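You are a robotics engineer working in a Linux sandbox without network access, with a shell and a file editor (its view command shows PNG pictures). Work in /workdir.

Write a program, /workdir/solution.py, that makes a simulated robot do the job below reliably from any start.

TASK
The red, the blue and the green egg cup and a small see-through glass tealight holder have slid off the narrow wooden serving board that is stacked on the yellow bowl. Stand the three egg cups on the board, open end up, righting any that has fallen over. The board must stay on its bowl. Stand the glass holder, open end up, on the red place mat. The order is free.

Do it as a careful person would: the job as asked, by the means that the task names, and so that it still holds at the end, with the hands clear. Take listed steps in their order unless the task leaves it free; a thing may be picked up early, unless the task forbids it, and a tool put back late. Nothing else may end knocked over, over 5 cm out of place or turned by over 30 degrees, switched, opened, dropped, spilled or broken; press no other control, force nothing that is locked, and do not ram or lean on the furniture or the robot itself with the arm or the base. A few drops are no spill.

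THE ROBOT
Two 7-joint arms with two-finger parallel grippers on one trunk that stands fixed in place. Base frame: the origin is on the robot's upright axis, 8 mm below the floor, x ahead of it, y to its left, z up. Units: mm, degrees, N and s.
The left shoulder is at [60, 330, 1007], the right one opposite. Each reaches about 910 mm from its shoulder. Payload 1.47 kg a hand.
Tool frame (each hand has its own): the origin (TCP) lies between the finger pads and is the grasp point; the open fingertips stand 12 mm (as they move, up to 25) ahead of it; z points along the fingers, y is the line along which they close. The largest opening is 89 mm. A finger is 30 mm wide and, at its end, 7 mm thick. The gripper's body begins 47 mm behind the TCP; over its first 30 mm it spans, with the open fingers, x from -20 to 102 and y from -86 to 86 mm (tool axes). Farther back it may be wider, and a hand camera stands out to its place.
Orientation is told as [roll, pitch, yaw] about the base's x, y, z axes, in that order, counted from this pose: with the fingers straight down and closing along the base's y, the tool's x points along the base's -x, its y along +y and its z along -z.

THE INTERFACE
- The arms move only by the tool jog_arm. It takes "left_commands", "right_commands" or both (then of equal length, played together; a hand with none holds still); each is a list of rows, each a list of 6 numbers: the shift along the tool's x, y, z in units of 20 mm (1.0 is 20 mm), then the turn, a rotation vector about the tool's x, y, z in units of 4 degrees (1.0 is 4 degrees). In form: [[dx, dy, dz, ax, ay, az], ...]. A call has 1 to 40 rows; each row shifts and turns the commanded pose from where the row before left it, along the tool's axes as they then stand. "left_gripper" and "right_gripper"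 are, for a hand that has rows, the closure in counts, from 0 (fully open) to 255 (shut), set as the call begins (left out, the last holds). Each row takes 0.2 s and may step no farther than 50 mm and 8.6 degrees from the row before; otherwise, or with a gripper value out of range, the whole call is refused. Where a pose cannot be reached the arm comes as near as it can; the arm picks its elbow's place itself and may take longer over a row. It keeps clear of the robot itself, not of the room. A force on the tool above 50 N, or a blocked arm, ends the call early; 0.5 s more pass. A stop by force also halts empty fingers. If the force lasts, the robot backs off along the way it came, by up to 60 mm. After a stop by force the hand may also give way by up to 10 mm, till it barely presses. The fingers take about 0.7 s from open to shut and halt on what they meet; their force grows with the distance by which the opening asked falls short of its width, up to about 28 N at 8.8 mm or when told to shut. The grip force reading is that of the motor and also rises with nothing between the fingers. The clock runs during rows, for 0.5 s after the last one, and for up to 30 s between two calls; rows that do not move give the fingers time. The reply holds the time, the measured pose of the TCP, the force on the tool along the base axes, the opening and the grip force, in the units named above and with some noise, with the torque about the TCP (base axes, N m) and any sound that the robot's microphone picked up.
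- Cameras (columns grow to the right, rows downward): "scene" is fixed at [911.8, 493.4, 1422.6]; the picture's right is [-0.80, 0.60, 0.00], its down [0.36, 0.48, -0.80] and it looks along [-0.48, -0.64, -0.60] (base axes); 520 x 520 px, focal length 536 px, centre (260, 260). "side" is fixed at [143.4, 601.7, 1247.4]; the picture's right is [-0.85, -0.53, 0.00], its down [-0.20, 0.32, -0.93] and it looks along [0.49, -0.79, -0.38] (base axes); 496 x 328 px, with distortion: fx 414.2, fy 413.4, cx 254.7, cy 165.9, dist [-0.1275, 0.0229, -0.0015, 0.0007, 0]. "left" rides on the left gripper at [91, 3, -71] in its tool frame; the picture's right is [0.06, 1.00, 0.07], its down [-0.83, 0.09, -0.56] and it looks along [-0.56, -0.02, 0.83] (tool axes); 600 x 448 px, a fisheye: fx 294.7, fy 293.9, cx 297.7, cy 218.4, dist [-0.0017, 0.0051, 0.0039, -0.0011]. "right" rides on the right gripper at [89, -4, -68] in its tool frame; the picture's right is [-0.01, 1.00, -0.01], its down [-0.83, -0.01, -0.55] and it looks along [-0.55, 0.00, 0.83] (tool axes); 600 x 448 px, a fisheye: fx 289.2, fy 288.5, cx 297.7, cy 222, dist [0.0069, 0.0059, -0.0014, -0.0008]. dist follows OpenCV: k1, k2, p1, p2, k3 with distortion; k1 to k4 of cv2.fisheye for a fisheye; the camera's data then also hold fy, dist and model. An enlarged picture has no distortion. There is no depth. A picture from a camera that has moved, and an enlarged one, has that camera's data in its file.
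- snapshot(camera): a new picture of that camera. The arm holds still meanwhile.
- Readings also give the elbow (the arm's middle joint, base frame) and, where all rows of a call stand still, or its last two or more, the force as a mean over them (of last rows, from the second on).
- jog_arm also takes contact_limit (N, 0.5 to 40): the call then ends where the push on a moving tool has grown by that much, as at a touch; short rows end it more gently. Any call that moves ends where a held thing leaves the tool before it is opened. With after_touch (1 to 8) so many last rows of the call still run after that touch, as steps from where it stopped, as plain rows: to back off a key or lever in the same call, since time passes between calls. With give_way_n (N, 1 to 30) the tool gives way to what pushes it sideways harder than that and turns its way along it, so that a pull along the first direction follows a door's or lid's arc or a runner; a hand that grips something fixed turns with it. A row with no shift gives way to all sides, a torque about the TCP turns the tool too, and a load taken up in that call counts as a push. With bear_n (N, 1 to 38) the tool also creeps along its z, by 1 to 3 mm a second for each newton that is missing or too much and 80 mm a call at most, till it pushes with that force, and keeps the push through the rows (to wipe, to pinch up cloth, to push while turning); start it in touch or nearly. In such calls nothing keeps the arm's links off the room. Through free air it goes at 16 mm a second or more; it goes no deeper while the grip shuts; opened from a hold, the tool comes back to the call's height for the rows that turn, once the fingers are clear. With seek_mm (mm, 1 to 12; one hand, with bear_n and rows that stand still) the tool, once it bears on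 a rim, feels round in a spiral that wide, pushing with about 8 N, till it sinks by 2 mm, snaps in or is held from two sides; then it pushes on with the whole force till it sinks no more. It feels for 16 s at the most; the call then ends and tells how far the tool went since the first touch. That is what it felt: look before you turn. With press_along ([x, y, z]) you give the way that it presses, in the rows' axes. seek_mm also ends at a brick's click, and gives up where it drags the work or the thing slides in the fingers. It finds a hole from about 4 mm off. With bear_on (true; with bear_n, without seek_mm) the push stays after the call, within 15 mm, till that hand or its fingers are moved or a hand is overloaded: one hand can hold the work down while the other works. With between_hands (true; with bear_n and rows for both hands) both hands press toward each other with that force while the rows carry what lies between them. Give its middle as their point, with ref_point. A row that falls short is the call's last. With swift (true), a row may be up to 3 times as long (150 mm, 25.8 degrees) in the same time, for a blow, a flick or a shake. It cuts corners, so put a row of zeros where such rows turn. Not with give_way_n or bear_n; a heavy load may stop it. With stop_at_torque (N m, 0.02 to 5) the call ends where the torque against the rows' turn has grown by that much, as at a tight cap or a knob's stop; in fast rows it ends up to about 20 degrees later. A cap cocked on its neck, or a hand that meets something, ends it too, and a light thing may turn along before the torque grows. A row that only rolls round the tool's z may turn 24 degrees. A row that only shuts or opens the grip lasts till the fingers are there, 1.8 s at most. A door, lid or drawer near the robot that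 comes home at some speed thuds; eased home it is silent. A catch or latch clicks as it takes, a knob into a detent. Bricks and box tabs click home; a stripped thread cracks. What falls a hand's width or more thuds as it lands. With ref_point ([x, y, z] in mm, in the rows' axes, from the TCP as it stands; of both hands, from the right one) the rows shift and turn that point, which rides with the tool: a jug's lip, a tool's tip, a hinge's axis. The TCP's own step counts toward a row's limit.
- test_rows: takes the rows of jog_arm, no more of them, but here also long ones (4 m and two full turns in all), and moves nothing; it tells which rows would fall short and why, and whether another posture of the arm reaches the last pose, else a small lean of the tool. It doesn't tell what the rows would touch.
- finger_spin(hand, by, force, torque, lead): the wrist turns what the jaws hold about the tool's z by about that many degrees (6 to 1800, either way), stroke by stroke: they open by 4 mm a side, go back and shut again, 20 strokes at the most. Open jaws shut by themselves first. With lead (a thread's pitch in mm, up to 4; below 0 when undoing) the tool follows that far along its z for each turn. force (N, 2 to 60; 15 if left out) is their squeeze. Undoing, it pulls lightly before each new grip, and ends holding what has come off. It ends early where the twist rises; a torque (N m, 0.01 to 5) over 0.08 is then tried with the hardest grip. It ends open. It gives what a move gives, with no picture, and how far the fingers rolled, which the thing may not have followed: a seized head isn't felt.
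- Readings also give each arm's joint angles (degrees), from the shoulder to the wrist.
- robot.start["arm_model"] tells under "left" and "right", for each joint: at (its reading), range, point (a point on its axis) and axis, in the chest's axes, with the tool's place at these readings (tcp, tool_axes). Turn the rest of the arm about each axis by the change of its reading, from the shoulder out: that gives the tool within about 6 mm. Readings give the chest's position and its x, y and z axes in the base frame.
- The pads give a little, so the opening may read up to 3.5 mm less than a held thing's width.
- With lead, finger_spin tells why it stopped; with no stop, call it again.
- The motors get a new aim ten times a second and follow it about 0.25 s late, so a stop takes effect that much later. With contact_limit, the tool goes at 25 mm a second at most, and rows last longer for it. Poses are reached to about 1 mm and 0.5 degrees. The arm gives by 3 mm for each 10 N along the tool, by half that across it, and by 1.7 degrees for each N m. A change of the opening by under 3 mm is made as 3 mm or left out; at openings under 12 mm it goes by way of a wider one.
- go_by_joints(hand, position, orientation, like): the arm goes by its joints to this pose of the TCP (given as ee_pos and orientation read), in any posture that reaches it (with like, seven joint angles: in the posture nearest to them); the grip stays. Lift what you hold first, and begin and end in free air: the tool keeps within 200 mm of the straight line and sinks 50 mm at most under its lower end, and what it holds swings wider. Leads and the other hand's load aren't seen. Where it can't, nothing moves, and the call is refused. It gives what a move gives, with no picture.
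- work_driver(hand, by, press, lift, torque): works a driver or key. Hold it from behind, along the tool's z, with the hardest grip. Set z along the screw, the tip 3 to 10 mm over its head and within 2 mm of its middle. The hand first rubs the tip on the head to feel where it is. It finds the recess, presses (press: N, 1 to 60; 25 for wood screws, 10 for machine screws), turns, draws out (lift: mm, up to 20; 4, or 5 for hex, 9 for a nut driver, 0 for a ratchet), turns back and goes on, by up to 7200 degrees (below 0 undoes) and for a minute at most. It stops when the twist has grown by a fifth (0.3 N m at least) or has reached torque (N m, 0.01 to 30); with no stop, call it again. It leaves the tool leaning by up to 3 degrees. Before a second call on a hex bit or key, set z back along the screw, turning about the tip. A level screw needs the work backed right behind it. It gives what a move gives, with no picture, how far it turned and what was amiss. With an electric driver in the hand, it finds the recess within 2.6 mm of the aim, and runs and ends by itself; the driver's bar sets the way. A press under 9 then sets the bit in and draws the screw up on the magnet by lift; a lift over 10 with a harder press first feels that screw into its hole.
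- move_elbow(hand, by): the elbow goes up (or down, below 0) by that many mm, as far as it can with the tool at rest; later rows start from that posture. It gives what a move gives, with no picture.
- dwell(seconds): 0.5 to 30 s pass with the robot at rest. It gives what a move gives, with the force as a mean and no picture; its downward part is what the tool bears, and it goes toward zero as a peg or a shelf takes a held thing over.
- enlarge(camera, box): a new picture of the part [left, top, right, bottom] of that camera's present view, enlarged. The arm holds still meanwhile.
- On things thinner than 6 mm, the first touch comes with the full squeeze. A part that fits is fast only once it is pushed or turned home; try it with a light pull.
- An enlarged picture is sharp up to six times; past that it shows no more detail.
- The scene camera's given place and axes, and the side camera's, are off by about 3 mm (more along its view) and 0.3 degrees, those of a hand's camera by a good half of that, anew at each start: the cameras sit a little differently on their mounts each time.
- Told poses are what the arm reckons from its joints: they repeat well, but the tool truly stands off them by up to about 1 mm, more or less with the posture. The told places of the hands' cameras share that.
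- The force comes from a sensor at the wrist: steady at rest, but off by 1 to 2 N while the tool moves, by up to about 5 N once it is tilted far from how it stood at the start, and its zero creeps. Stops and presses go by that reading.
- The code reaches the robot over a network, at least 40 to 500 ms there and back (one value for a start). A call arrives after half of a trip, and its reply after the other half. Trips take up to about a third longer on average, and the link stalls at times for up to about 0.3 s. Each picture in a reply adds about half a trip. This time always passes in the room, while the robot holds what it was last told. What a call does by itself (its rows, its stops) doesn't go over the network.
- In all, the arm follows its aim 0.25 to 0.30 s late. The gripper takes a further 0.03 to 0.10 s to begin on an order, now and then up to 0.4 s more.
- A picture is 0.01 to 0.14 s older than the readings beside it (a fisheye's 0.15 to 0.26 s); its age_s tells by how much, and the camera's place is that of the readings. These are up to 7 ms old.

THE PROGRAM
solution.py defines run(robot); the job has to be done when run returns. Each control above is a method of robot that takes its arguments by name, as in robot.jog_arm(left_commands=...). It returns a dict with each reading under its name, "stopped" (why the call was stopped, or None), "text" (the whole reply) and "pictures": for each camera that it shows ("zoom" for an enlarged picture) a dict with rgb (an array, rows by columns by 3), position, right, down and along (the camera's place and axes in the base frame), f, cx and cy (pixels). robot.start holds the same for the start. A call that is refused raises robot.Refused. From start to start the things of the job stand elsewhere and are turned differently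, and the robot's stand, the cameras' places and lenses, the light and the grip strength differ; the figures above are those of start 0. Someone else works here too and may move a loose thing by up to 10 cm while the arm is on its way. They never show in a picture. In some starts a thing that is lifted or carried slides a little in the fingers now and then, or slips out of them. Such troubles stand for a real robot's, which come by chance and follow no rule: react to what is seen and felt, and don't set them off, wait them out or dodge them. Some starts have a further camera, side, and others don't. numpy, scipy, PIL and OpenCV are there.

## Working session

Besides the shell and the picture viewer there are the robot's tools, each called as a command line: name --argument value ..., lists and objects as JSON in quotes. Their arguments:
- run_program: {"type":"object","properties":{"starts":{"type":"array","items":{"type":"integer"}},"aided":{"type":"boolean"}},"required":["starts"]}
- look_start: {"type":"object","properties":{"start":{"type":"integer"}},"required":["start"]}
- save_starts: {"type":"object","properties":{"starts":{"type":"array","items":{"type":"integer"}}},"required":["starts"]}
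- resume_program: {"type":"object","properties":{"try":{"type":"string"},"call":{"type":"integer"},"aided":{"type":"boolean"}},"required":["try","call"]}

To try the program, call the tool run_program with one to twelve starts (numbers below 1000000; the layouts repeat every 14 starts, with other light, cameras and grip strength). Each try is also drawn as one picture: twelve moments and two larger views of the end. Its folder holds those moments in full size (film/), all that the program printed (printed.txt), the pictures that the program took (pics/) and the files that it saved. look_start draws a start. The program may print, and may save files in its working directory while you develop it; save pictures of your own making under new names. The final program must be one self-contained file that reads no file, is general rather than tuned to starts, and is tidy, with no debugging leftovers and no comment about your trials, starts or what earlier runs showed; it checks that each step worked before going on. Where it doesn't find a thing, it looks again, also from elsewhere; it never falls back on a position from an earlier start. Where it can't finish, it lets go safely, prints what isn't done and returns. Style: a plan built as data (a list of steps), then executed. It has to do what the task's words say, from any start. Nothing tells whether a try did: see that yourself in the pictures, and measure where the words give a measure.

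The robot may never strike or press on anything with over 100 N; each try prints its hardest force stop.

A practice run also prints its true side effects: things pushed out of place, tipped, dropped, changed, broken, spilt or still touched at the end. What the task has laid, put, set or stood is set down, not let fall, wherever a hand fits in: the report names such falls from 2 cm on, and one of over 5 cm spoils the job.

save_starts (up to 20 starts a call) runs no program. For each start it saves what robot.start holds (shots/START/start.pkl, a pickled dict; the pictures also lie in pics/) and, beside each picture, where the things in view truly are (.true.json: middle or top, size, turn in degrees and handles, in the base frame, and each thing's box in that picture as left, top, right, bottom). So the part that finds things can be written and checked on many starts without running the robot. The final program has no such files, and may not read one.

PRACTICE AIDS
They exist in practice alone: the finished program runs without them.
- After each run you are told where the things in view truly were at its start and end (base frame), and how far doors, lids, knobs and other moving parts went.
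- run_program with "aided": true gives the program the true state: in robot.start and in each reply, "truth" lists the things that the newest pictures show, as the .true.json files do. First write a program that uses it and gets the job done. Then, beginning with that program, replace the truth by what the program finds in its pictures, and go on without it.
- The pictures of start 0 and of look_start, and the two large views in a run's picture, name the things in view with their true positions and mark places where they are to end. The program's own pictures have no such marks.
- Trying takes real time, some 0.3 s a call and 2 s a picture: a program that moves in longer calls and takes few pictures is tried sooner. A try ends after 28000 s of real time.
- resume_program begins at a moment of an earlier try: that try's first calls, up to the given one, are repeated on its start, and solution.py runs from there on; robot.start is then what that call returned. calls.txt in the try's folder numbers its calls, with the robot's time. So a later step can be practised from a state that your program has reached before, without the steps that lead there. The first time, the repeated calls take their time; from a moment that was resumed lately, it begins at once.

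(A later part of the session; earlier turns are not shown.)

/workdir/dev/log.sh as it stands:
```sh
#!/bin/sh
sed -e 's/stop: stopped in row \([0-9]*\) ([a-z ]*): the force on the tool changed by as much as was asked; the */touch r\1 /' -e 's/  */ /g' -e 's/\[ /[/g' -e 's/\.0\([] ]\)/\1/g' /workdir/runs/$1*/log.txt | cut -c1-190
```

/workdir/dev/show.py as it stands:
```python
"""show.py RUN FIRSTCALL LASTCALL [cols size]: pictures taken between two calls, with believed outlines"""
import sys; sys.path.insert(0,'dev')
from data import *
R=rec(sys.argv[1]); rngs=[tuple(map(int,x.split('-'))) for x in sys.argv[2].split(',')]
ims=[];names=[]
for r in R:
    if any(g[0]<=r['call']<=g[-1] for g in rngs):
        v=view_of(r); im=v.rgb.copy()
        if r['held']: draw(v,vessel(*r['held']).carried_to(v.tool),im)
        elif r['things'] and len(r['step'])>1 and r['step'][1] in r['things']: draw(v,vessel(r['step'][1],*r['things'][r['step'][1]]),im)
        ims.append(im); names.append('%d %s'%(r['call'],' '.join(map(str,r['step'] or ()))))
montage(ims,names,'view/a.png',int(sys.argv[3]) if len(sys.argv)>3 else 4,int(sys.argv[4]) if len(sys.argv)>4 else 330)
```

run_program --starts '[420,421,422,423,424,425,426,428,430,431,432,433]' --aided true

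```text
start 420: the program ran to its end; ended at 344 s after 151 calls; force stops 0; side effects: none; picture: runs/017_start420/film.png
truly, at the start (base frame, mm): egg cup middle [666.0, 156.0, 778.0], turned 135.0 degrees; serving board middle [643.0, -43.0, 841.0], turned 101.0 degrees; egg cup middle [552.0, 132.0, 778.0], turned 146.0 degrees; egg cup middle [724.0, 39.0, 777.0], turned 51.0 degrees; tealight holder middle [536.0, -168.0, 787.0], turned -99.0 degrees; place mat middle [658.0, -461.0, 759.0], its own corners [[495.0, -235.0, 759.0], [488.0, -682.0, 759.0], [821.0, -687.0, 759.0], [828.0, -240.0, 759.0]], 100% lying open
truly, at the end (base frame, mm): egg cup middle [644.0, -45.0, 865.0], turned 150.0 degrees; serving board middle [643.0, -43.0, 841.0], turned 101.0 degrees; egg cup middle [653.0, -99.0, 865.0], turned 123.0 degrees; egg cup middle [633.0, 9.0, 865.0], turned 79.0 degrees; tealight holder middle [641.0, -474.0, 788.0], turned -133.0 degrees; place mat middle [658.0, -461.0, 759.0], its own corners [[495.0, -235.0, 759.0], [488.0, -682.0, 759.0], [821.0, -687.0, 759.0], [828.0, -240.0, 759.0]], 100% lying open
truly, parts that move: coffee mill crank turns from 0 (shut) to 360 (open) degrees: -0 at the start, -0 to -0 on the way, -0 at the end; coffee mill drawer slides from 0 (shut) to 85 (open) mm: 0 at the start, 0 to 0 on the way, 0 at the end; lighter button slides from 0 (shut) to 5 (open) mm: -0 at the start, -0 to -0 on the way, -0 at the end

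start 421: the program ran to its end; ended at 305 s after 125 calls; force stops 0; side effects: none; picture: runs/017_start421/film.png
truly, at the start (base frame, mm): egg cup middle [493.0, 187.0, 773.0], turned -122.0 degrees; serving board middle [618.0, 72.0, 836.0], turned -73.0 degrees; egg cup middle [502.0, 616.0, 773.0], turned 20.0 degrees; egg cup middle [667.0, 271.0, 772.0], turned 29.0 degrees; tealight holder middle [523.0, -93.0, 782.0], turned -84.0 degrees; place mat middle [695.0, -348.0, 753.0], its own corners [[494.0, -154.0, 754.0], [566.0, -596.0, 754.0], [895.0, -542.0, 754.0], [823.0, -101.0, 754.0]], 100% lying open; enamel bowl middle [622.0, 71.0, 793.0], turned -83.0 degrees
truly, at the end (base frame, mm): egg cup middle [617.0, 71.0, 860.0], turned 169.0 degrees; serving board middle [618.0, 72.0, 836.0], turned -73.0 degrees; egg cup middle [648.0, -10.0, 860.0], turned -40.0 degrees; egg cup middle [604.0, 123.0, 860.0], turned 39.0 degrees; tealight holder middle [673.0, -336.0, 783.0], turned -112.0 degrees; place mat middle [695.0, -348.0, 753.0], its own corners [[494.0, -154.0, 754.0], [566.0, -596.0, 754.0], [895.0, -542.0, 754.0], [823.0, -101.0, 754.0]], 100% lying open; lighter button middle [671.0, 473.0, 778.0], slid to -0.0 (shut 0.0, open 5.0); gas lighter middle [690.0, 441.0, 764.0], turned -58.0 degrees
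truly, parts that move: coffee mill crank turns from 0 (shut) to 360 (open) degrees: -0 at the start, -0 to -0 on the way, -0 at the end; coffee mill drawer slides from 0 (shut) to 85 (open) mm: 0 at the start, 0 to 0 on the way, 0 at the end; lighter button slides from 0 (shut) to 5 (open) mm: -0 at the start, -0 to -0 on the way, -0 at the end; kitchen scale tare button slides from 0 (shut) to 2 (open) mm: -0 at the start, -0 to -0 on the way, -0 at the end

start 422: the program ran to its end; ended at 301 s after 125 calls; force stops 0; side effects: none; picture: runs/017_start422/film.png
truly, at the start (base frame, mm): egg cup middle [486.0, 148.0, 762.0], turned 68.0 degrees; serving board middle [635.0, 13.0, 824.0], turned -87.0 degrees; egg cup middle [449.0, 539.0, 762.0], turned 127.0 degrees; egg cup middle [666.0, 234.0, 761.0], turned 104.0 degrees; tealight holder middle [518.0, -132.0, 769.0], turned -87.0 degrees; place mat middle [679.0, -393.0, 741.0], its own corners [[486.0, -192.0, 741.0], [542.0, -636.0, 741.0], [872.0, -594.0, 741.0], [816.0, -151.0, 741.0]], 100% lying open; enamel bowl middle [630.0, 17.0, 781.0], turned -87.0 degrees
truly, at the end (base frame, mm): egg cup middle [636.0, -40.0, 849.0], turned 15.0 degrees; serving board middle [635.0, 13.0, 824.0], turned -87.0 degrees; egg cup middle [637.0, 19.0, 849.0], turned 71.0 degrees; egg cup middle [629.0, 75.0, 849.0], turned -170.0 degrees; tealight holder middle [655.0, -415.0, 770.0], turned -124.0 degrees; place mat middle [679.0, -393.0, 741.0], its own corners [[486.0, -192.0, 741.0], [542.0, -636.0, 741.0], [872.0, -594.0, 741.0], [816.0, -151.0, 741.0]], 100% lying open; lighter button middle [683.0, 420.0, 766.0], slid to -0.0 (shut 0.0, open 5.0); gas lighter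 middle [705.0, 389.0, 751.0], turned -55.0 degrees
truly, parts that move: coffee mill crank turns from 0 (shut) to 360 (open) degrees: -0 at the start, -0 to -0 on the way, -0 at the end; coffee mill drawer slides from 0 (shut) to 85 (open) mm: 0 at the start, 0 to 0 on the way, 0 at the end; lighter button slides from 0 (shut) to 5 (open) mm: -0 at the start, -0 to -0 on the way, -0 at the end; kitchen scale tare button slides from 0 (shut) to 2 (open) mm: -0 at the start, -0 to -0 on the way, -0 at the end

start 423: the program ran to its end; ended at 1412 s after 640 calls; force stops 0; side effects: egg cup tipped; slice board was pushed out of place; basin was pushed out of place; egg cup was dropped, not set down; picture: runs/017_start423/film.png
truly, at the start (base frame, mm): egg cup middle [733.0, 221.0, 773.0], turned 47.0 degrees; serving board middle [685.0, 17.0, 836.0], turned -87.0 degrees; egg cup middle [655.0, 221.0, 773.0], turned -169.0 degrees; egg cup middle [694.0, 205.0, 773.0], turned -87.0 degrees; tealight holder middle [564.0, -108.0, 781.0], turned 93.0 degrees; place mat middle [733.0, -384.0, 753.0], its own corners [[546.0, -177.0, 753.0], [589.0, -622.0, 753.0], [920.0, -590.0, 753.0], [878.0, -145.0, 753.0]], 100% lying open; enamel bowl middle [689.0, 16.0, 793.0], turned -95.0 degrees
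truly, at the end (base frame, mm): egg cup middle [664.0, 283.0, 777.0], turned 90.0 degrees; serving board middle [614.0, -161.0, 757.0], turned -68.0 degrees; egg cup middle [722.0, -414.0, 476.0], turned -64.0 degrees; egg cup middle [641.0, 322.0, 777.0], turned -39.0 degrees; tealight holder middle [714.0, -372.0, 782.0], turned 47.0 degrees; place mat middle [733.0, -384.0, 753.0], its own corners [[546.0, -177.0, 753.0], [589.0, -622.0, 753.0], [920.0, -590.0, 753.0], [878.0, -145.0, 753.0]], 100% lying open; enamel bowl middle [654.0, 288.0, 793.0], turned -70.0 degrees
truly, parts that move: coffee mill crank turns from 0 (shut) to 360 (open) degrees: -0 at the start, -0 to -0 on the way, -0 at the end; coffee mill drawer slides from 0 (shut) to 85 (open) mm: 0 at the start, 0 to 0 on the way, 0 at the end; lighter button slides from 0 (shut) to 5 (open) mm: -0 at the start, -0 to -0 on the way, -0 at the end; kitchen scale tare button slides from 0 (shut) to 2 (open) mm: -0 at the start, -0 to -0 on the way, -0 at the end
Setback: the right arm stopped in row 14 (right hand): the held thing left the tool.
Setback: the left hand felt nothing under it.
Setback: the left arm finds no clear way.
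Setback: the board on its bowl or the mat is not to be seen.
Setback: the left arm finds no clear way.
Setback: the board on its bowl or the mat is not to be seen.
Setback: the board on its bowl or the mat is not to be seen.
Setback: the board on its bowl or the mat is not to be seen.
Setback: the left arm finds no clear way.
Setback: the board on its bowl or the mat is not to be seen.
Setback: the left arm finds no clear way.
Setback: the board on its bowl or the mat is not to be seen.
Setback: the right arm finds no clear way.
Setback: the left arm finds no clear way.
Setback: the board on its bowl or the mat is not to be seen.
Setback: the board on its bowl or the mat is not to be seen.
Setback: the board on its bowl or the mat is not to be seen.
Setback: the left arm finds no clear way.
Setback: the board on its bowl or the mat is not to be seen.
Setback: the board on its bowl or the mat is not to be seen.
Setback: the right arm finds no clear way.
Setback: the left arm finds no clear way.
Setback: the board on its bowl or the mat is not to be seen.
Setback: the board on its bowl or the mat is not to be seen.
Setback: the board on its bowl or the mat is not to be seen.
Setback: the board on its bowl or the mat is not to be seen.
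Setback: the board on its bowl or the mat is not to be seen.
Not done: the red egg cup does not stand on the board.
Not done: the blue egg cup does not stand on the board.
Not done: the green egg cup does not stand on the board.

start 424: the program ran to its end; ended at 302 s after 125 calls; force stops 0; side effects: none; picture: runs/017_start424/film.png
truly, at the start (base frame, mm): egg cup middle [473.0, 64.0, 778.0], turned 79.0 degrees; serving board middle [611.0, 23.0, 840.0], turned -104.0 degrees; egg cup middle [698.0, 198.0, 778.0], turned -65.0 degrees; egg cup middle [674.0, 324.0, 776.0], turned -48.0 degrees; tealight holder middle [503.0, -118.0, 785.0], turned -77.0 degrees; place mat middle [652.0, -388.0, 757.0], its own corners [[469.0, -177.0, 757.0], [502.0, -623.0, 757.0], [834.0, -599.0, 757.0], [801.0, -153.0, 757.0]], 100% lying open
truly, at the end (base frame, mm): egg cup middle [598.0, -26.0, 864.0], turned 86.0 degrees; serving board middle [611.0, 23.0, 840.0], turned -104.0 degrees; egg cup middle [614.0, 29.0, 864.0], turned -82.0 degrees; egg cup middle [625.0, 82.0, 864.0], turned 38.0 degrees; tealight holder middle [654.0, -407.0, 786.0], turned -116.0 degrees; place mat middle [652.0, -388.0, 757.0], its own corners [[469.0, -177.0, 757.0], [502.0, -623.0, 757.0], [834.0, -599.0, 757.0], [801.0, -153.0, 757.0]], 100% lying open; lighter button middle [716.0, 501.0, 781.0], slid to -0.0 (shut 0.0, open 5.0); gas lighter middle [721.0, 464.0, 767.0], turned -83.0 degrees
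truly, parts that move: coffee mill crank turns from 0 (shut) to 360 (open) degrees: -0 at the start, -0 to -0 on the way, -0 at the end; coffee mill drawer slides from 0 (shut) to 85 (open) mm: 0 at the start, 0 to 0 on the way, 0 at the end; lighter button slides from 0 (shut) to 5 (open) mm: -0 at the start, -0 to -0 on the way, -0 at the end; kitchen scale tare button slides from 0 (shut) to 2 (open) mm: -0 at the start, -0 to -0 on the way, -0 at the end

start 425: the program ran to its end; ended at 298 s after 125 calls; force stops 0; side effects: none; picture: runs/017_start425/film.png
truly, at the start (base frame, mm): egg cup middle [528.0, 133.0, 775.0], turned -55.0 degrees; serving board middle [602.0, -106.0, 838.0], turned 96.0 degrees; egg cup middle [595.0, 226.0, 775.0], turned -40.0 degrees; egg cup middle [658.0, 273.0, 775.0], turned -174.0 degrees; tealight holder middle [472.0, -225.0, 783.0], turned -107.0 degrees; place mat middle [575.0, -521.0, 755.0], its own corners [[423.0, -287.0, 755.0], [394.0, -733.0, 755.0], [727.0, -754.0, 755.0], [755.0, -308.0, 755.0]], 100% lying open; enamel bowl middle [601.0, -101.0, 794.0], turned -84.0 degrees
truly, at the end (base frame, mm): egg cup middle [602.0, -100.0, 861.0], turned -60.0 degrees; serving board middle [602.0, -106.0, 838.0], turned 96.0 degrees; egg cup middle [596.0, -46.0, 861.0], turned -130.0 degrees; egg cup middle [608.0, -154.0, 861.0], turned 135.0 degrees; tealight holder middle [568.0, -558.0, 784.0], turned -151.0 degrees; place mat middle [575.0, -521.0, 755.0], its own corners [[423.0, -287.0, 755.0], [394.0, -733.0, 755.0], [727.0, -754.0, 755.0], [755.0, -308.0, 755.0]], 100% lying open; lighter button middle [763.0, 363.0, 779.0], slid to -0.0 (shut 0.0, open 5.0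); gas lighter middle [770.0, 327.0, 765.0], turned -79.0 degrees
truly, parts that move: coffee mill crank turns from 0 (shut) to 360 (open) degrees: -0 at the start, -0 to -0 on the way, -0 at the end; coffee mill drawer slides from 0 (shut) to 85 (open) mm: 0 at the start, 0 to 0 on the way, 0 at the end; lighter button slides from 0 (shut) to 5 (open) mm: -0 at the start, -0 to -0 on the way, -0 at the end; kitchen scale tare button slides from 0 (shut) to 2 (open) mm: -0 at the start, -0 to -0 on the way, -0 at the end

start 426: the program ran to its end; ended at 373 s after 155 calls; force stops 0; side effects: none; picture: runs/017_start426/film.png
truly, at the start (base frame, mm): egg cup middle [528.0, 309.0, 762.0], turned -102.0 degrees; serving board middle [668.0, 63.0, 825.0], turned 68.0 degrees; egg cup middle [687.0, 428.0, 762.0], turned -67.0 degrees; egg cup middle [656.0, 408.0, 769.0], turned -121.0 degrees; tealight holder middle [573.0, -78.0, 770.0], turned -86.0 degrees; place mat middle [733.0, -347.0, 742.0], its own corners [[541.0, -145.0, 742.0], [595.0, -589.0, 742.0], [925.0, -549.0, 742.0], [872.0, -105.0, 742.0]], 100% lying open
truly, at the end (base frame, mm): egg cup middle [650.0, 18.0, 848.0], turned -125.0 degrees; serving board middle [668.0, 63.0, 825.0], turned 68.0 degrees; egg cup middle [691.0, 119.0, 848.0], turned -60.0 degrees; egg cup middle [672.0, 68.0, 848.0], turned -179.0 degrees; tealight holder middle [710.0, -311.0, 771.0], turned -158.0 degrees; place mat middle [733.0, -347.0, 742.0], its own corners [[541.0, -145.0, 742.0], [595.0, -589.0, 742.0], [925.0, -549.0, 742.0], [872.0, -105.0, 742.0]], 100% lying open; lighter button middle [726.0, 481.0, 766.0], slid to -0.0 (shut 0.0, open 5.0); gas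 lighter middle [744.0, 448.0, 752.0], turned -61.0 degrees
truly, parts that move: coffee mill crank turns from 0 (shut) to 360 (open) degrees: -0 at the start, -0 to -0 on the way, -0 at the end; coffee mill drawer slides from 0 (shut) to 85 (open) mm: 0 at the start, 0 to 0 on the way, 0 at the end; lighter button slides from 0 (shut) to 5 (open) mm: -0 at the start, -0 to -0 on the way, -0 at the end; kitchen scale tare button slides from 0 (shut) to 2 (open) mm: -0 at the start, -0 to -0 on the way, -0 at the end
Setback: the red one is not in the fingers.

start 428: the program ran to its end; ended at 321 s after 125 calls; force stops 0; side effects: none; picture: runs/017_start428/film.png
truly, at the start (base frame, mm): egg cup middle [636.0, 313.0, 769.0], turned -169.0 degrees; serving board middle [651.0, 34.0, 832.0], turned 104.0 degrees; egg cup middle [598.0, 560.0, 769.0], turned 31.0 degrees; egg cup middle [648.0, 216.0, 769.0], turned -85.0 degrees; tealight holder middle [552.0, -102.0, 777.0], turned -73.0 degrees; place mat middle [708.0, -364.0, 749.0], its own corners [[513.0, -164.0, 749.0], [571.0, -608.0, 749.0], [902.0, -564.0, 749.0], [844.0, -121.0, 749.0]], 100% lying open; enamel bowl middle [653.0, 33.0, 789.0], turned -75.0 degrees
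truly, at the end (base frame, mm): egg cup middle [652.0, 35.0, 855.0], turned 96.0 degrees; serving board middle [651.0, 34.0, 832.0], turned 104.0 degrees; egg cup middle [664.0, -21.0, 855.0], turned -9.0 degrees; egg cup middle [639.0, 86.0, 855.0], turned 93.0 degrees; tealight holder middle [687.0, -341.0, 778.0], turned -95.0 degrees; place mat middle [708.0, -364.0, 749.0], its own corners [[513.0, -164.0, 749.0], [571.0, -608.0, 749.0], [902.0, -564.0, 749.0], [844.0, -121.0, 749.0]], 100% lying open; lighter button middle [725.0, 451.0, 773.0], slid to -0.0 (shut 0.0, open 5.0); gas lighter middle [734.0, 415.0, 759.0], turned -76.0 degrees
truly, parts that move: coffee mill crank turns from 0 (shut) to 360 (open) degrees: -0 at the start, -0 to -0 on the way, -0 at the end; coffee mill drawer slides from 0 (shut) to 85 (open) mm: 0 at the start, 0 to 0 on the way, 0 at the end; lighter button slides from 0 (shut) to 5 (open) mm: -0 at the start, -0 to -0 on the way, -0 at the end; kitchen scale tare button slides from 0 (shut) to 2 (open) mm: -0 at the start, -0 to -0 on the way, -0 at the end

start 430: the program ran to its end; ended at 325 s after 125 calls; force stops 0; side effects: none; picture: runs/017_start430/film.png
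truly, at the start (base frame, mm): egg cup middle [668.0, 362.0, 780.0], turned 76.0 degrees; serving board middle [684.0, -34.0, 843.0], turned -91.0 degrees; egg cup middle [573.0, 211.0, 780.0], turned 55.0 degrees; egg cup middle [707.0, 152.0, 778.0], turned -8.0 degrees; tealight holder middle [562.0, -185.0, 788.0], turned -105.0 degrees; place mat middle [695.0, -463.0, 760.0], its own corners [[525.0, -242.0, 760.0], [533.0, -689.0, 760.0], [866.0, -683.0, 760.0], [858.0, -236.0, 760.0]], 100% lying open; lighter button middle [771.0, 414.0, 784.0], slid to -0.0 (shut 0.0, open 5.0); enamel bowl middle [687.0, -36.0, 799.0], turned -107.0 degrees; gas lighter middle [797.0, 387.0, 770.0], turned -45.0 degrees
truly, at the end (base frame, mm): egg cup middle [687.0, 21.0, 866.0], turned -9.0 degrees; serving board middle [684.0, -34.0, 843.0], turned -91.0 degrees; egg cup middle [684.0, -35.0, 866.0], turned 36.0 degrees; egg cup middle [684.0, -89.0, 866.0], turned 112.0 degrees; tealight holder middle [672.0, -437.0, 789.0], turned -129.0 degrees; place mat middle [695.0, -463.0, 760.0], its own corners [[525.0, -242.0, 760.0], [533.0, -689.0, 760.0], [866.0, -683.0, 760.0], [858.0, -236.0, 760.0]], 100% lying open; lighter button middle [771.0, 414.0, 784.0], slid to -0.0 (shut 0.0, open 5.0); gas lighter middle [797.0, 387.0, 770.0], turned -45.0 degrees
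truly, parts that move: lighter button slides from 0 (shut) to 5 (open) mm: -0 at the start, -0 to -0 on the way, -0 at the end; coffee mill crank turns from 0 (shut) to 360 (open) degrees: -0 at the start, -0 to -0 on the way, -0 at the end; coffee mill drawer slides from 0 (shut) to 85 (open) mm: 0 at the start, 0 to 0 on the way, 0 at the end; kitchen scale tare button slides from 0 (shut) to 2 (open) mm: -0 at the start, -0 to -0 on the way, -0 at the end

start 431: the program ran to its end; ended at 370 s after 146 calls; force stops 0; side effects: none; picture: runs/017_start431/film.png
truly, at the start (base frame, mm): egg cup middle [541.0, 294.0, 779.0], turned 116.0 degrees; serving board middle [677.0, 12.0, 842.0], turned 90.0 degrees; egg cup middle [538.0, 145.0, 779.0], turned -164.0 degrees; egg cup middle [645.0, 112.0, 778.0], turned 131.0 degrees; tealight holder middle [566.0, -132.0, 788.0], turned -90.0 degrees; place mat middle [693.0, -416.0, 759.0], its own corners [[519.0, -198.0, 760.0], [534.0, -645.0, 760.0], [867.0, -633.0, 760.0], [852.0, -186.0, 760.0]], 100% lying open; enamel bowl middle [674.0, 14.0, 799.0], turned -89.0 degrees
truly, at the end (base frame, mm): egg cup middle [676.0, -39.0, 866.0], turned 82.0 degrees; serving board middle [677.0, 12.0, 842.0], turned 90.0 degrees; egg cup middle [678.0, 18.0, 866.0], turned 140.0 degrees; egg cup middle [677.0, 76.0, 866.0], turned 172.0 degrees; tealight holder middle [672.0, -410.0, 789.0], turned -116.0 degrees; place mat middle [693.0, -416.0, 759.0], its own corners [[519.0, -198.0, 760.0], [534.0, -645.0, 760.0], [867.0, -633.0, 760.0], [852.0, -186.0, 760.0]], 100% lying open; lighter button middle [756.0, 361.0, 784.0], slid to -0.0 (shut 0.0, open 5.0); gas lighter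 middle [782.0, 333.0, 770.0], turned -47.0 degrees
truly, parts that move: coffee mill crank turns from 0 (shut) to 360 (open) degrees: -0 at the start, -0 to -0 on the way, -0 at the end; coffee mill drawer slides from 0 (shut) to 85 (open) mm: 0 at the start, 0 to 0 on the way, 0 at the end; lighter button slides from 0 (shut) to 5 (open) mm: -0 at the start, -0 to -0 on the way, -0 at the end; kitchen scale tare button slides from 0 (shut) to 2 (open) mm: -0 at the start, -0 to -0 on the way, -0 at the end

start 432: the program ran to its end; ended at 546 s after 197 calls; force stops 0; side effects: none; picture: runs/017_start432/film.png
truly, at the start (base frame, mm): egg cup middle [603.0, 423.0, 778.0], turned 136.0 degrees; serving board middle [601.0, -28.0, 841.0], turned -100.0 degrees; egg cup middle [484.0, 247.0, 778.0], turned 31.0 degrees; egg cup middle [618.0, 69.0, 778.0], turned 77.0 degrees; tealight holder middle [457.0, -41.0, 786.0], turned 168.0 degrees; place mat middle [624.0, -436.0, 758.0], its own corners [[447.0, -220.0, 758.0], [468.0, -667.0, 758.0], [800.0, -651.0, 758.0], [780.0, -205.0, 758.0]], 100% lying open; enamel bowl middle [596.0, -31.0, 797.0], turned -99.0 degrees
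truly, at the end (base frame, mm): egg cup middle [599.0, -33.0, 865.0], turned 27.0 degrees; serving board middle [601.0, -28.0, 841.0], turned -100.0 degrees; egg cup middle [591.0, -87.0, 865.0], turned 2.0 degrees; egg cup middle [610.0, 24.0, 865.0], turned -48.0 degrees; tealight holder middle [624.0, -463.0, 787.0], turned 119.0 degrees; place mat middle [624.0, -436.0, 758.0], its own corners [[447.0, -220.0, 758.0], [468.0, -667.0, 758.0], [800.0, -651.0, 758.0], [780.0, -205.0, 758.0]], 100% lying open
truly, parts that move: coffee mill crank turns from 0 (shut) to 360 (open) degrees: -0 at the start, -0 to -0 on the way, -0 at the end; coffee mill drawer slides from 0 (shut) to 85 (open) mm: 0 at the start, 0 to 0 on the way, 0 at the end; lighter button slides from 0 (shut) to 5 (open) mm: -0 at the start, -0 to -0 on the way, -0 at the end; kitchen scale tare button slides from 0 (shut) to 2 (open) mm: -0 at the start, -0 to -0 on the way, -0 at the end
Setback: the left arm stopped in row 5 (left hand): the held thing left the tool.

start 433: the program ran to its end; ended at 342 s after 128 calls; force stops 0; side effects: none; picture: runs/017_start433/film.png
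truly, at the start (base frame, mm): egg cup middle [659.0, 408.0, 777.0], turned -100.0 degrees; serving board middle [631.0, -40.0, 840.0], turned 77.0 degrees; egg cup middle [675.0, 182.0, 777.0], turned -96.0 degrees; egg cup middle [635.0, 158.0, 777.0], turned -88.0 degrees; tealight holder middle [516.0, -143.0, 785.0], turned -78.0 degrees; place mat middle [667.0, -424.0, 757.0], its own corners [[483.0, -215.0, 757.0], [520.0, -661.0, 757.0], [852.0, -633.0, 757.0], [815.0, -188.0, 757.0]], 100% lying open
truly, at the end (base frame, mm): egg cup middle [622.0, -90.0, 863.0], turned -140.0 degrees; serving board middle [631.0, -40.0, 840.0], turned 77.0 degrees; egg cup middle [631.0, -35.0, 863.0], turned 128.0 degrees; egg cup middle [643.0, 19.0, 863.0], turned -104.0 degrees; tealight holder middle [648.0, -450.0, 786.0], turned -115.0 degrees; place mat middle [667.0, -424.0, 757.0], its own corners [[483.0, -215.0, 757.0], [520.0, -661.0, 757.0], [852.0, -633.0, 757.0], [815.0, -188.0, 757.0]], 100% lying open; lighter button middle [741.0, 460.0, 781.0], slid to -0.0 (shut 0.0, open 5.0); gas lighter middle [739.0, 422.0, 767.0], turned -93.0 degrees
truly, parts that move: coffee mill crank turns from 0 (shut) to 360 (open) degrees: -0 at the start, -0 to -0 on the way, -0 at the end; coffee mill drawer slides from 0 (shut) to 85 (open) mm: 0 at the start, 0 to 0 on the way, 0 at the end; lighter button slides from 0 (shut) to 5 (open) mm: -0 at the start, -0 to -0 on the way, -0 at the end; kitchen scale tare button slides from 0 (shut) to 2 (open) mm: -0 at the start, -0 to -0 on the way, -0 at the end
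```

```bash
cd /workdir && ls runs | tail -20 && dev/log.sh 017_start423 | head -150
```

```text
013_start74
015_start300
015_start303
015_start305
015_start309
016_start311
016_start315
016_start320
017_start420
017_start421
017_start422
017_start423
017_start424
017_start425
017_start426
017_start428
017_start430
017_start431
017_start432
017_start433
#0 t0 survey
 table 754.5 board [687.1 19.7 841.1] 93.1 | red [697 207 776] 0 | blue [657 223 776] 0 | green [735 223 776] 0 | glass [566 -106 783] 0 cpu25
#18 t30 feel_table
 #23 touch r21 [630.3, 480.4, 776.8] [0.0, 0.0, 0.4] 0.0
 table 752.5 [752]
#24 t70 inspect glass
 at [564.9 -106.2 781.5] tilt0 err [0.9 1.8 0.5] tilt 0
#31 t95 pick glass
 p[564.8 -106.3 787.9] h20 t20 r0 w68+19 held[-2 0 6] [0.3 0 -0.9] gap29.2 top95 cpu0
 at [564.2 -105.1 781.5] tilt0 err [0.2 2.9 0.5] tilt 0
 gripped 64.8 [-0.3, -0.4, -0.2] [29.3, 23.0, -4.8, 128.3, 0.5, 8.7, 4.6]
 opening 64.8
#37 t112 put glass
 p[713.8 -354 789.4] h-12 t20 r0 w68+19 held[-2 0 6] [0.3 0 -0.9] gap44.6 top110 cpu0
 #39 stop: stopped in row 14 (right hand): the held thing left the tool; the commanded pose is now th [672.1, -284.1, 863.8] [-0.3, 0.1, -0.6] 54.0
 SETBACK the right arm stopped in row 14 (right hand): the held thing left the tool [672.1 -284.1 863.8] 54 [16.7, 23.4, -12.6, 111.5, 4.1, 26.6, 5.6]
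 release dz 75.9
#41 t121 survey
 table 752.5 board [687 19.9 839.1] 93.1 | red [698 207 774] 0 | blue [657 223 774] 0 | green [735 224 774] 0 | glass [666 -231 783] 0 cpu23
#58 t145 inspect glass
 at [663.2 -231.3 783] tilt0 err [-0.8 2.7 1] tilt 0
#64 t183 pick glass
 p[663.2 -231.3 789] h20 t0 r0 w68+19 held[0 0 6] [0 0 -1] gap15 top100 cpu0
 at [664 -231.2 783] tilt0 err [0 2.8 1] tilt 0
 gripped 66.8 [-0.1, -0.5, 0.1] [-0.7, 40.2, 12.4, 90.9, -10.3, 50.2, -4.7]
 opening 66.8
#70 t201 put glass
 p[714 -372 789] h3 t0 r0 w68+19 held[0 0 6] [0 0 -1] gap92.4 top66 cpu0
 #74 touch r19 [715.4, -372.0, 788.8] [-0.7, -0.4, -1.4] 66.8
 release dz -0.2
 at [716.2 -369.5 783] tilt0 err [2.2 2.5 1] tilt 0
#77 t216 inspect blue
 at [655.3 221 773.8] tilt0 err [0.3 0 0.8] tilt 0
#84 t227 pick blue
 p[650.8 222.7 790.3] h-20 t52 r0 w44+19 held[-10 0 14] [0.8 0 -0.6] gap17.5 top77 cpu5
 at [655.3 221.5 773.8] tilt0 err [0.3 0.5 0.8] tilt 0
 gripped 41.6 [0.9, 0.9, -0.1] [-29.6, 47.0, 41.5, 131.5, 6.9, -39.2, -38.7]
 opening 41.6
#90 t251 put blue
 load [-7.3 0 14.6] [0.7 0 -0.7] tilt7 err [2.2 -1.3 2.5] tilt 0
 p[686.3 -34.1 875.9] h-42 t45 r0 w44+19 held[-7.3 0 14.6] [0.7 0 -0.7] gap11.9 top165 cpu1
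 load [-9.9 0 13.1] [0.5 0 -0.8] tilt11 err [2.3 -1.1 1.5] tilt 3
 p[690.9 -38.2 876.8] h-42 t33 r0 w44+19 held[-9.9 0 13.1] [0.5 0 -0.8] gap12.6 top154 cpu0
 load [-9.4 0 12.8] [0.5 0 -0.8] tilt0 err [1.7 -2.2 1.6] tilt 15
 #99 touch r12 [691.0, -38.9, 880.7] [1.2, 0.5, 0.7] 40.0
 release dz 3.9
 at [686.8 -34.8 860.4] tilt0 err [2.8 -0.8 0.4] tilt 0
#102 t278 inspect green
 at [734.1 220.8 773.9] tilt0 err [1.1 -0.2 0.9] tilt 0
#108 t285 pick green
 p[734.1 220.8 789.9] h30 t0 r0 w44+19 held[0 0 16] [0 0 -1] gap9.5 top101 cpu4
 at [733.5 221.2 773.9] tilt0 err [0.5 0.2 0.9] tilt 0
 gripped 40 [0.4, 0.0, 1] [14.3, 54.4, -8.5, 65.0, 7.7, 60.8, 35.5]
 opening 40.0
#114 t306 put green
 load [0.5 0 16.5] [0 0 -1] tilt0 err [1.1 0.5 1] tilt 0
 p[683.7 72.1 877] h33 t0 r0 w44+19 held[0.5 0 16.5] [0 0 -1] gap17.7 top154 cpu0
 load [0.5 0 16.4] [0 0 -1] tilt0 err [1.3 0.1 1.4] tilt 0
 #119 heard: thud
 #121 touch r15 [684.3, 71.9, 857.1] [0.2, -0.2, 1.7] 39.6
 release dz -20.3
 at [688 16.8 865.1] tilt17 err [-7 -10.2 88.1] tilt 0
#124 t332 inspect red
 at [695.3 206.5 773.8] tilt0 err [1.3 1.5 0.8] tilt 0
#130 t340 pick red
 p[695.3 208.2 790.3] h-90 t20 r0 w44+19 held[-4 0 16] [0.3 0 -0.9] gap22 top98 cpu3
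 at [695.5 206 773.8] tilt0 err [1.5 1 0.8] tilt 0
 gripped 42.8 [0.6, 0.0, 0.9] [-8.5, 46.5, 18.5, 83.8, 8.5, 49.7, -91.2]
 opening 42.8
#136 t359 put red
 load [-5.1 0 17.8] [0.3 0 -0.9] tilt0 err [-0.3 0.9 -1.2] tilt 2
 p[684 73.6 878.9] h-87 t20 r0 w44+19 held[-5.1 0 17.8] [0.3 0 -0.9] gap15.7 top156 cpu0
 load [-4.8 0 17.8] [0.3 0 -0.9] tilt0 err [-0.3 0 -1.4] tilt 2
 SETBACK the left hand felt nothing under it [683.8 73.9 851.1] 42.4 [3.7, 43.5, 18.9, 79.4, 7.4, 52.1, -74.5]
#143 t383 put red
 load [-5.8 0 18.3] [0.3 0 -0.9] tilt0 err [-0.2 1.1 -2.1] tilt 2
 p[629.6 330.7 793] h-57 t20 r0 w44+19 held[-5.8 0 18.3] [0.3 0 -0.9] gap101.9 top70 cpu0
 load [-0.9 0 18.3] [0.1 0 -1] tilt12 err [-0.8 -0.3 -1.3] tilt 12
 p[629.1 331.4 792] h-57 t8 r0 w44+19 held[-0.9 0 18.3] [0.1 0 -1] gap81.3 top69 cpu0
 load [-1.1 0 18] [0.1 0 -1] tilt0 err [-0.5 0.2 -0.2] tilt 3
 #151 touch r4 c [629.2, 331.2, 818.4] [0.3, 0.1, -0.5] 42.0
 release dz 27.4
 at [642.2 322.6 773.8] tilt0 err [1.2 0.6 -3.2] tilt 0
#154 t401 survey
 table 752.5 board [613.9 360.7 839.1] 97.1 | red [642 320 786] 26 | green [667 285 779] 3 | glass [717 -369 783] 0 cpu26
#171 t427 inspect red
 at [641.4 323.2 775.8] tilt1 err [0.4 1.2 -1.2] tilt 0
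#177 t465 pick red
 SETBACK the left arm finds no clear way [670.2 263.4 966.3] 88.8 [-14.5, 36.5, 35.2, 71.6, -26.0, 82.4, -38]
#177 t465 survey
 SETBACK the board on its bowl or the mat is not to be seen
#194 t498 survey
 table 752.5 board [621.2 351.2 839.1] 96.5 | red [641 320 786] 22 | green [666 285 779] 1 | glass [717 -370 783] 0 cpu28
#210 t521 inspect red
 at [641.5 322.8 775.8] tilt1 err [0.5 0.8 -1.2] tilt 0
#216 t558 pick red
 SETBACK the left arm finds no clear way [668.6 264.6 966.1] 88.8 [-138.9, -41.6, 128.2, 72.4, 25.2, 81.9, -65.8]
#216 t558 survey
 SETBACK the board on its bowl or the mat is not to be seen
#233 t590 survey
 SETBACK the board on its bowl or the mat is not to be seen
#249 t614 survey
 SETBACK the board on its bowl or the mat is not to be seen
#265 t636 survey
 table 752.5 board [690.4 239.5 839.1] 78 | red [642 323 782] 3 | green [666 285 779] 2 | glass [716 -370 783] 0 cpu23
#281 t660 inspect red
 at [640.9 322.5 775.5] tilt1 err [-0.1 0.5 -1.5] tilt 0
#287 t698 pick red
 SETBACK the left arm finds no clear way [669.6 266 962.1] 88.8 [-131.6, -79.2, 71.6, 69.2, 78.8, 109.8, -84]
#287 t698 survey
 SETBACK the board on its bowl or the mat is not to be seen
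#304 t731 survey
 table 752.5 board [614.3 356.8 839.1] 93.9 | red [642 324 781] 2 | green [666 285 779] 2 | glass [716 -370 783] 0 cpu22
#320 t754 inspect red
 at [641.5 322.2 776.1] tilt2 err [0.5 0.2 -0.9] tilt 0
#326 t790 pick red
 SETBACK the left arm finds no clear way [670.6 267.5 961.7] 88.8 [-137.8, -90.3, 54.2, 68.6, 97.0, 122.0, -84.1]
#326 t790 survey
 SETBACK the board on its bowl or the mat is not to be seen
#343 t821 survey
 table 752.5 board [612.1 358.7 839.1] 96 | red [641 320 785] 20 | green [666 285 780] 2 | glass [716 -370 783] 0 cpu29
#359 t844 inspect red
 short: right hand would fall short: row 2, 3, 4, 5, 6, 7, 8 (row 2: the arm would meet the other arm; short by 17 mm and 16 degrees; no clear posture reaches the l
 short: right hand would fall short: row 5, 6, 7, 8 (row 5: the arm would meet the other arm; short by 13 mm and 15 degrees; another posture of the arm reaches the 
 short: right hand would fall short: row 1, 2, 3, 4, 5, 6 (row 1: the arm would meet the other arm; short by 10 mm and 6 degrees; no clear posture reaches the last 
 short: right hand would fall short: row 1, 2, 3, 4, 5 (row 1: the arm would meet the other arm; short by 12 mm and 9 degrees; no clear posture reaches the last pos
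 short: right hand would fall short: row 1, 2, 3, 4, 5, 6 (row 1: the arm would meet the other arm; short by 16 mm and 10 degrees; no clear posture reaches the last
 short: right hand would fall short: row 1, 2, 3, 4 (row 1: the arm would meet the other arm; short by 36 mm and 14 degrees; no clear posture reaches the last pose 
 short: right hand would fall short: row 2, 3, 4, 5, 6, 7, 8, 9, 10 (row 2: the arm would meet the other arm; short by 18 mm and 20 degrees; no clear posture reache
 short: right hand would fall short: row 3, 4, 5, 6, 7, 8, 9, 10 (row 3: the arm would meet the other arm; short by 3 mm and 4 degrees; no clear posture reaches the
 short: right hand would fall short: row 1, 2, 3, 4, 5, 6 (row 1: the arm would meet the other arm; short by 26 mm and 15 degrees; no clear posture reaches the last
 short: right hand would fall short: row 1, 2, 3, 4 (row 1: the arm would meet the other arm; short by 4 mm and 3 degrees; no clear posture reaches the last pose fr
 short: right hand would fall short: row 2, 3, 4, 5 (row 2: the arm would meet the other arm; short by 5 mm and 3 degrees; no clear posture reaches the last pose fr
 at [642.5 326.5 771.4] tilt8 err [1.5 4.5 -5.6] tilt 0
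#376 t888 pick red
 SETBACK the right arm finds no clear way [538.8 225.5 918.4] 87.2 [-88.8, -99.1, 70.9, 91.3, 139.7, 93.3, -146.3]
#376 t888 survey
 table 752.5 board [691.7 242.2 839.1] 80.9 | red [643 324 782] 3 | green [666 285 779] 3 | glass [716 -370 783] 0 cpu25
#393 t920 inspect red
 at [641.4 322.2 775.7] tilt2 err [0.4 0.2 -1.3] tilt 0
#399 t958 pick red
 SETBACK the left arm finds no clear way [670.9 267.3 962.1] 88.8 [-138.2, -90.4, 53.7, 67.9, 97.4, 122.4, -83.9]
#399 t958 survey
 SETBACK the board on its bowl or the mat is not to be seen
#416 t989 survey
 SETBACK the board on its bowl or the mat is not to be seen
#432 t1012 survey
 SETBACK the board on its bowl or the mat is not to be seen
#448 t1036 survey
 table 752.5 board [613 365 839.1] 93.1 | red [641 320 786] 21 | green [666 285 780] 1 | glass [717 -370 783] 0 cpu29
```

View /workdir/runs/017_start423/film.png

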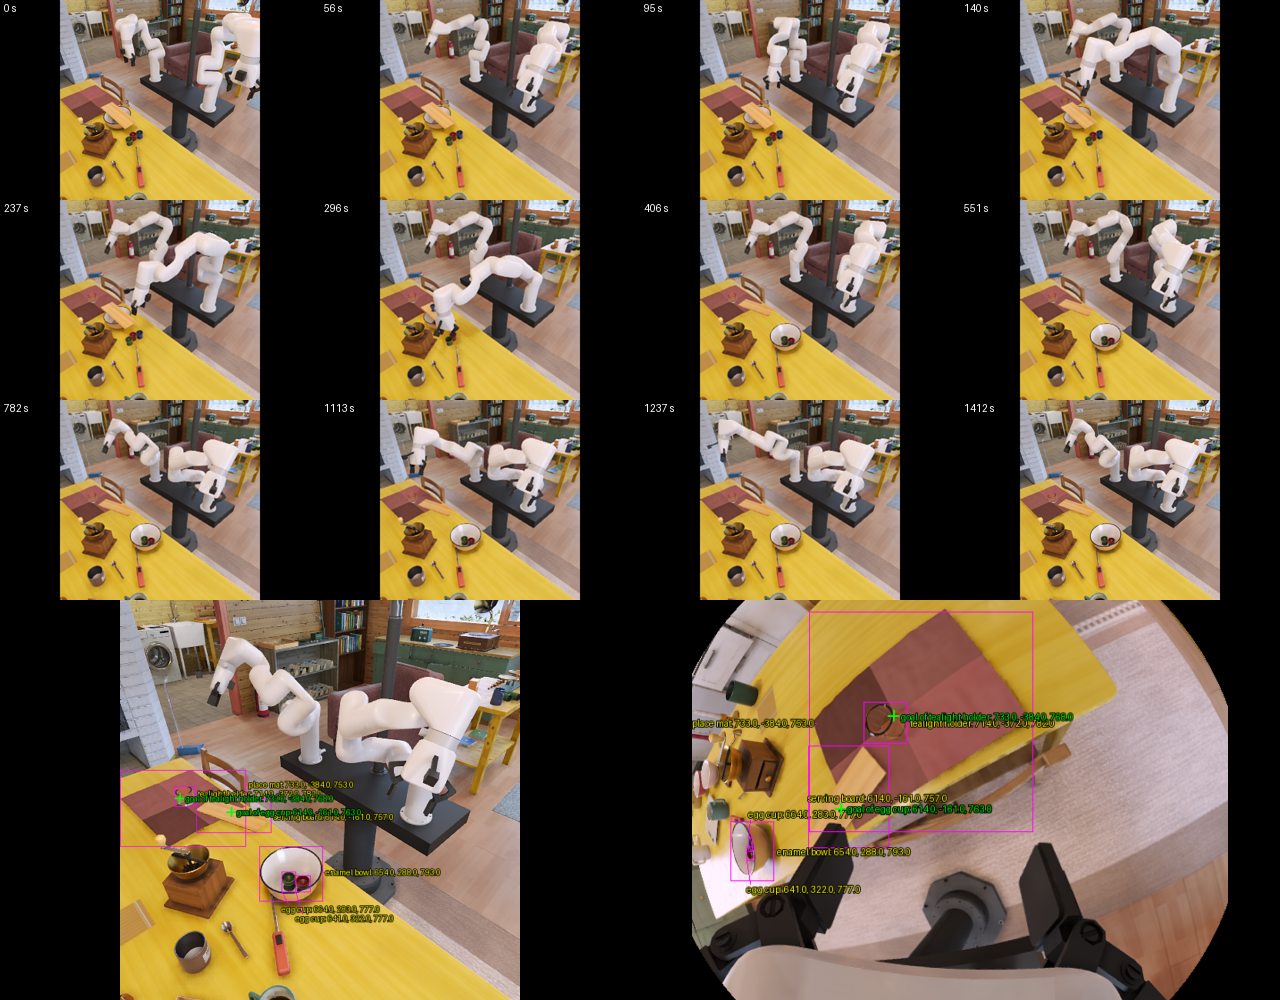

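```bash
cd /workdir && sed -n 85,155p runs/017_start423/calls.txt | cut -c1-260; python3 dev/show.py 017_start423 95-123 4 400
```

```text
85 236.6 s test_rows
86 239.8 s jog_arm
87 239.9 s enlarge
88 245.9 s jog_arm
89 247.6 s jog_arm
90 251.2 s jog_arm
91 251.3 s enlarge
92 255.0 s test_rows
93 260.1 s jog_arm
94 260.1 s enlarge
95 262.9 s test_rows
96 264.4 s jog_arm
97 264.5 s enlarge
98 270.3 s jog_arm
99 273.3 s jog_arm
100 275.0 s jog_arm
101 277.7 s jog_arm
102 277.8 s enlarge
103 278.4 s test_rows
104 280.7 s jog_arm
105 280.8 s enlarge
106 281.1 s test_rows
107 285.4 s jog_arm
108 285.5 s enlarge
109 293.6 s test_rows
110 295.9 s jog_arm
111 296.0 s enlarge
112 301.8 s jog_arm
113 303.5 s jog_arm
114 305.5 s jog_arm
115 305.6 s enlarge
116 308.5 s test_rows
117 311.4 s jog_arm
118 311.5 s enlarge
119 317.2 s jog_arm
120 324.4 s jog_arm
121 328.0 s jog_arm
122 329.6 s jog_arm
123 332.5 s jog_arm
124 332.6 s enlarge
125 333.5 s test_rows
126 335.9 s jog_arm
127 336.0 s enlarge
128 336.4 s test_rows
129 339.7 s jog_arm
130 339.8 s enlarge
131 345.6 s test_rows
132 349.1 s jog_arm
133 349.1 s enlarge
134 355.1 s jog_arm
135 357.0 s jog_arm
136 359.1 s jog_arm
137 359.2 s enlarge
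138 361.8 s test_rows
139 365.7 s jog_arm
140 365.8 s enlarge
141 371.1 s jog_arm
142 378.4 s jog_arm
143 382.9 s jog_arm
144 383.0 s enlarge
145 385.3 s test_rows
146 388.8 s jog_arm
147 388.9 s enlarge
148 391.5 s test_rows
149 393.0 s jog_arm
150 393.0 s enlarge
151 397.0 s jog_arm
152 398.7 s jog_arm
153 401.3 s jog_arm
154 401.4 s enlarge
155 405.7 s jog_arm
```

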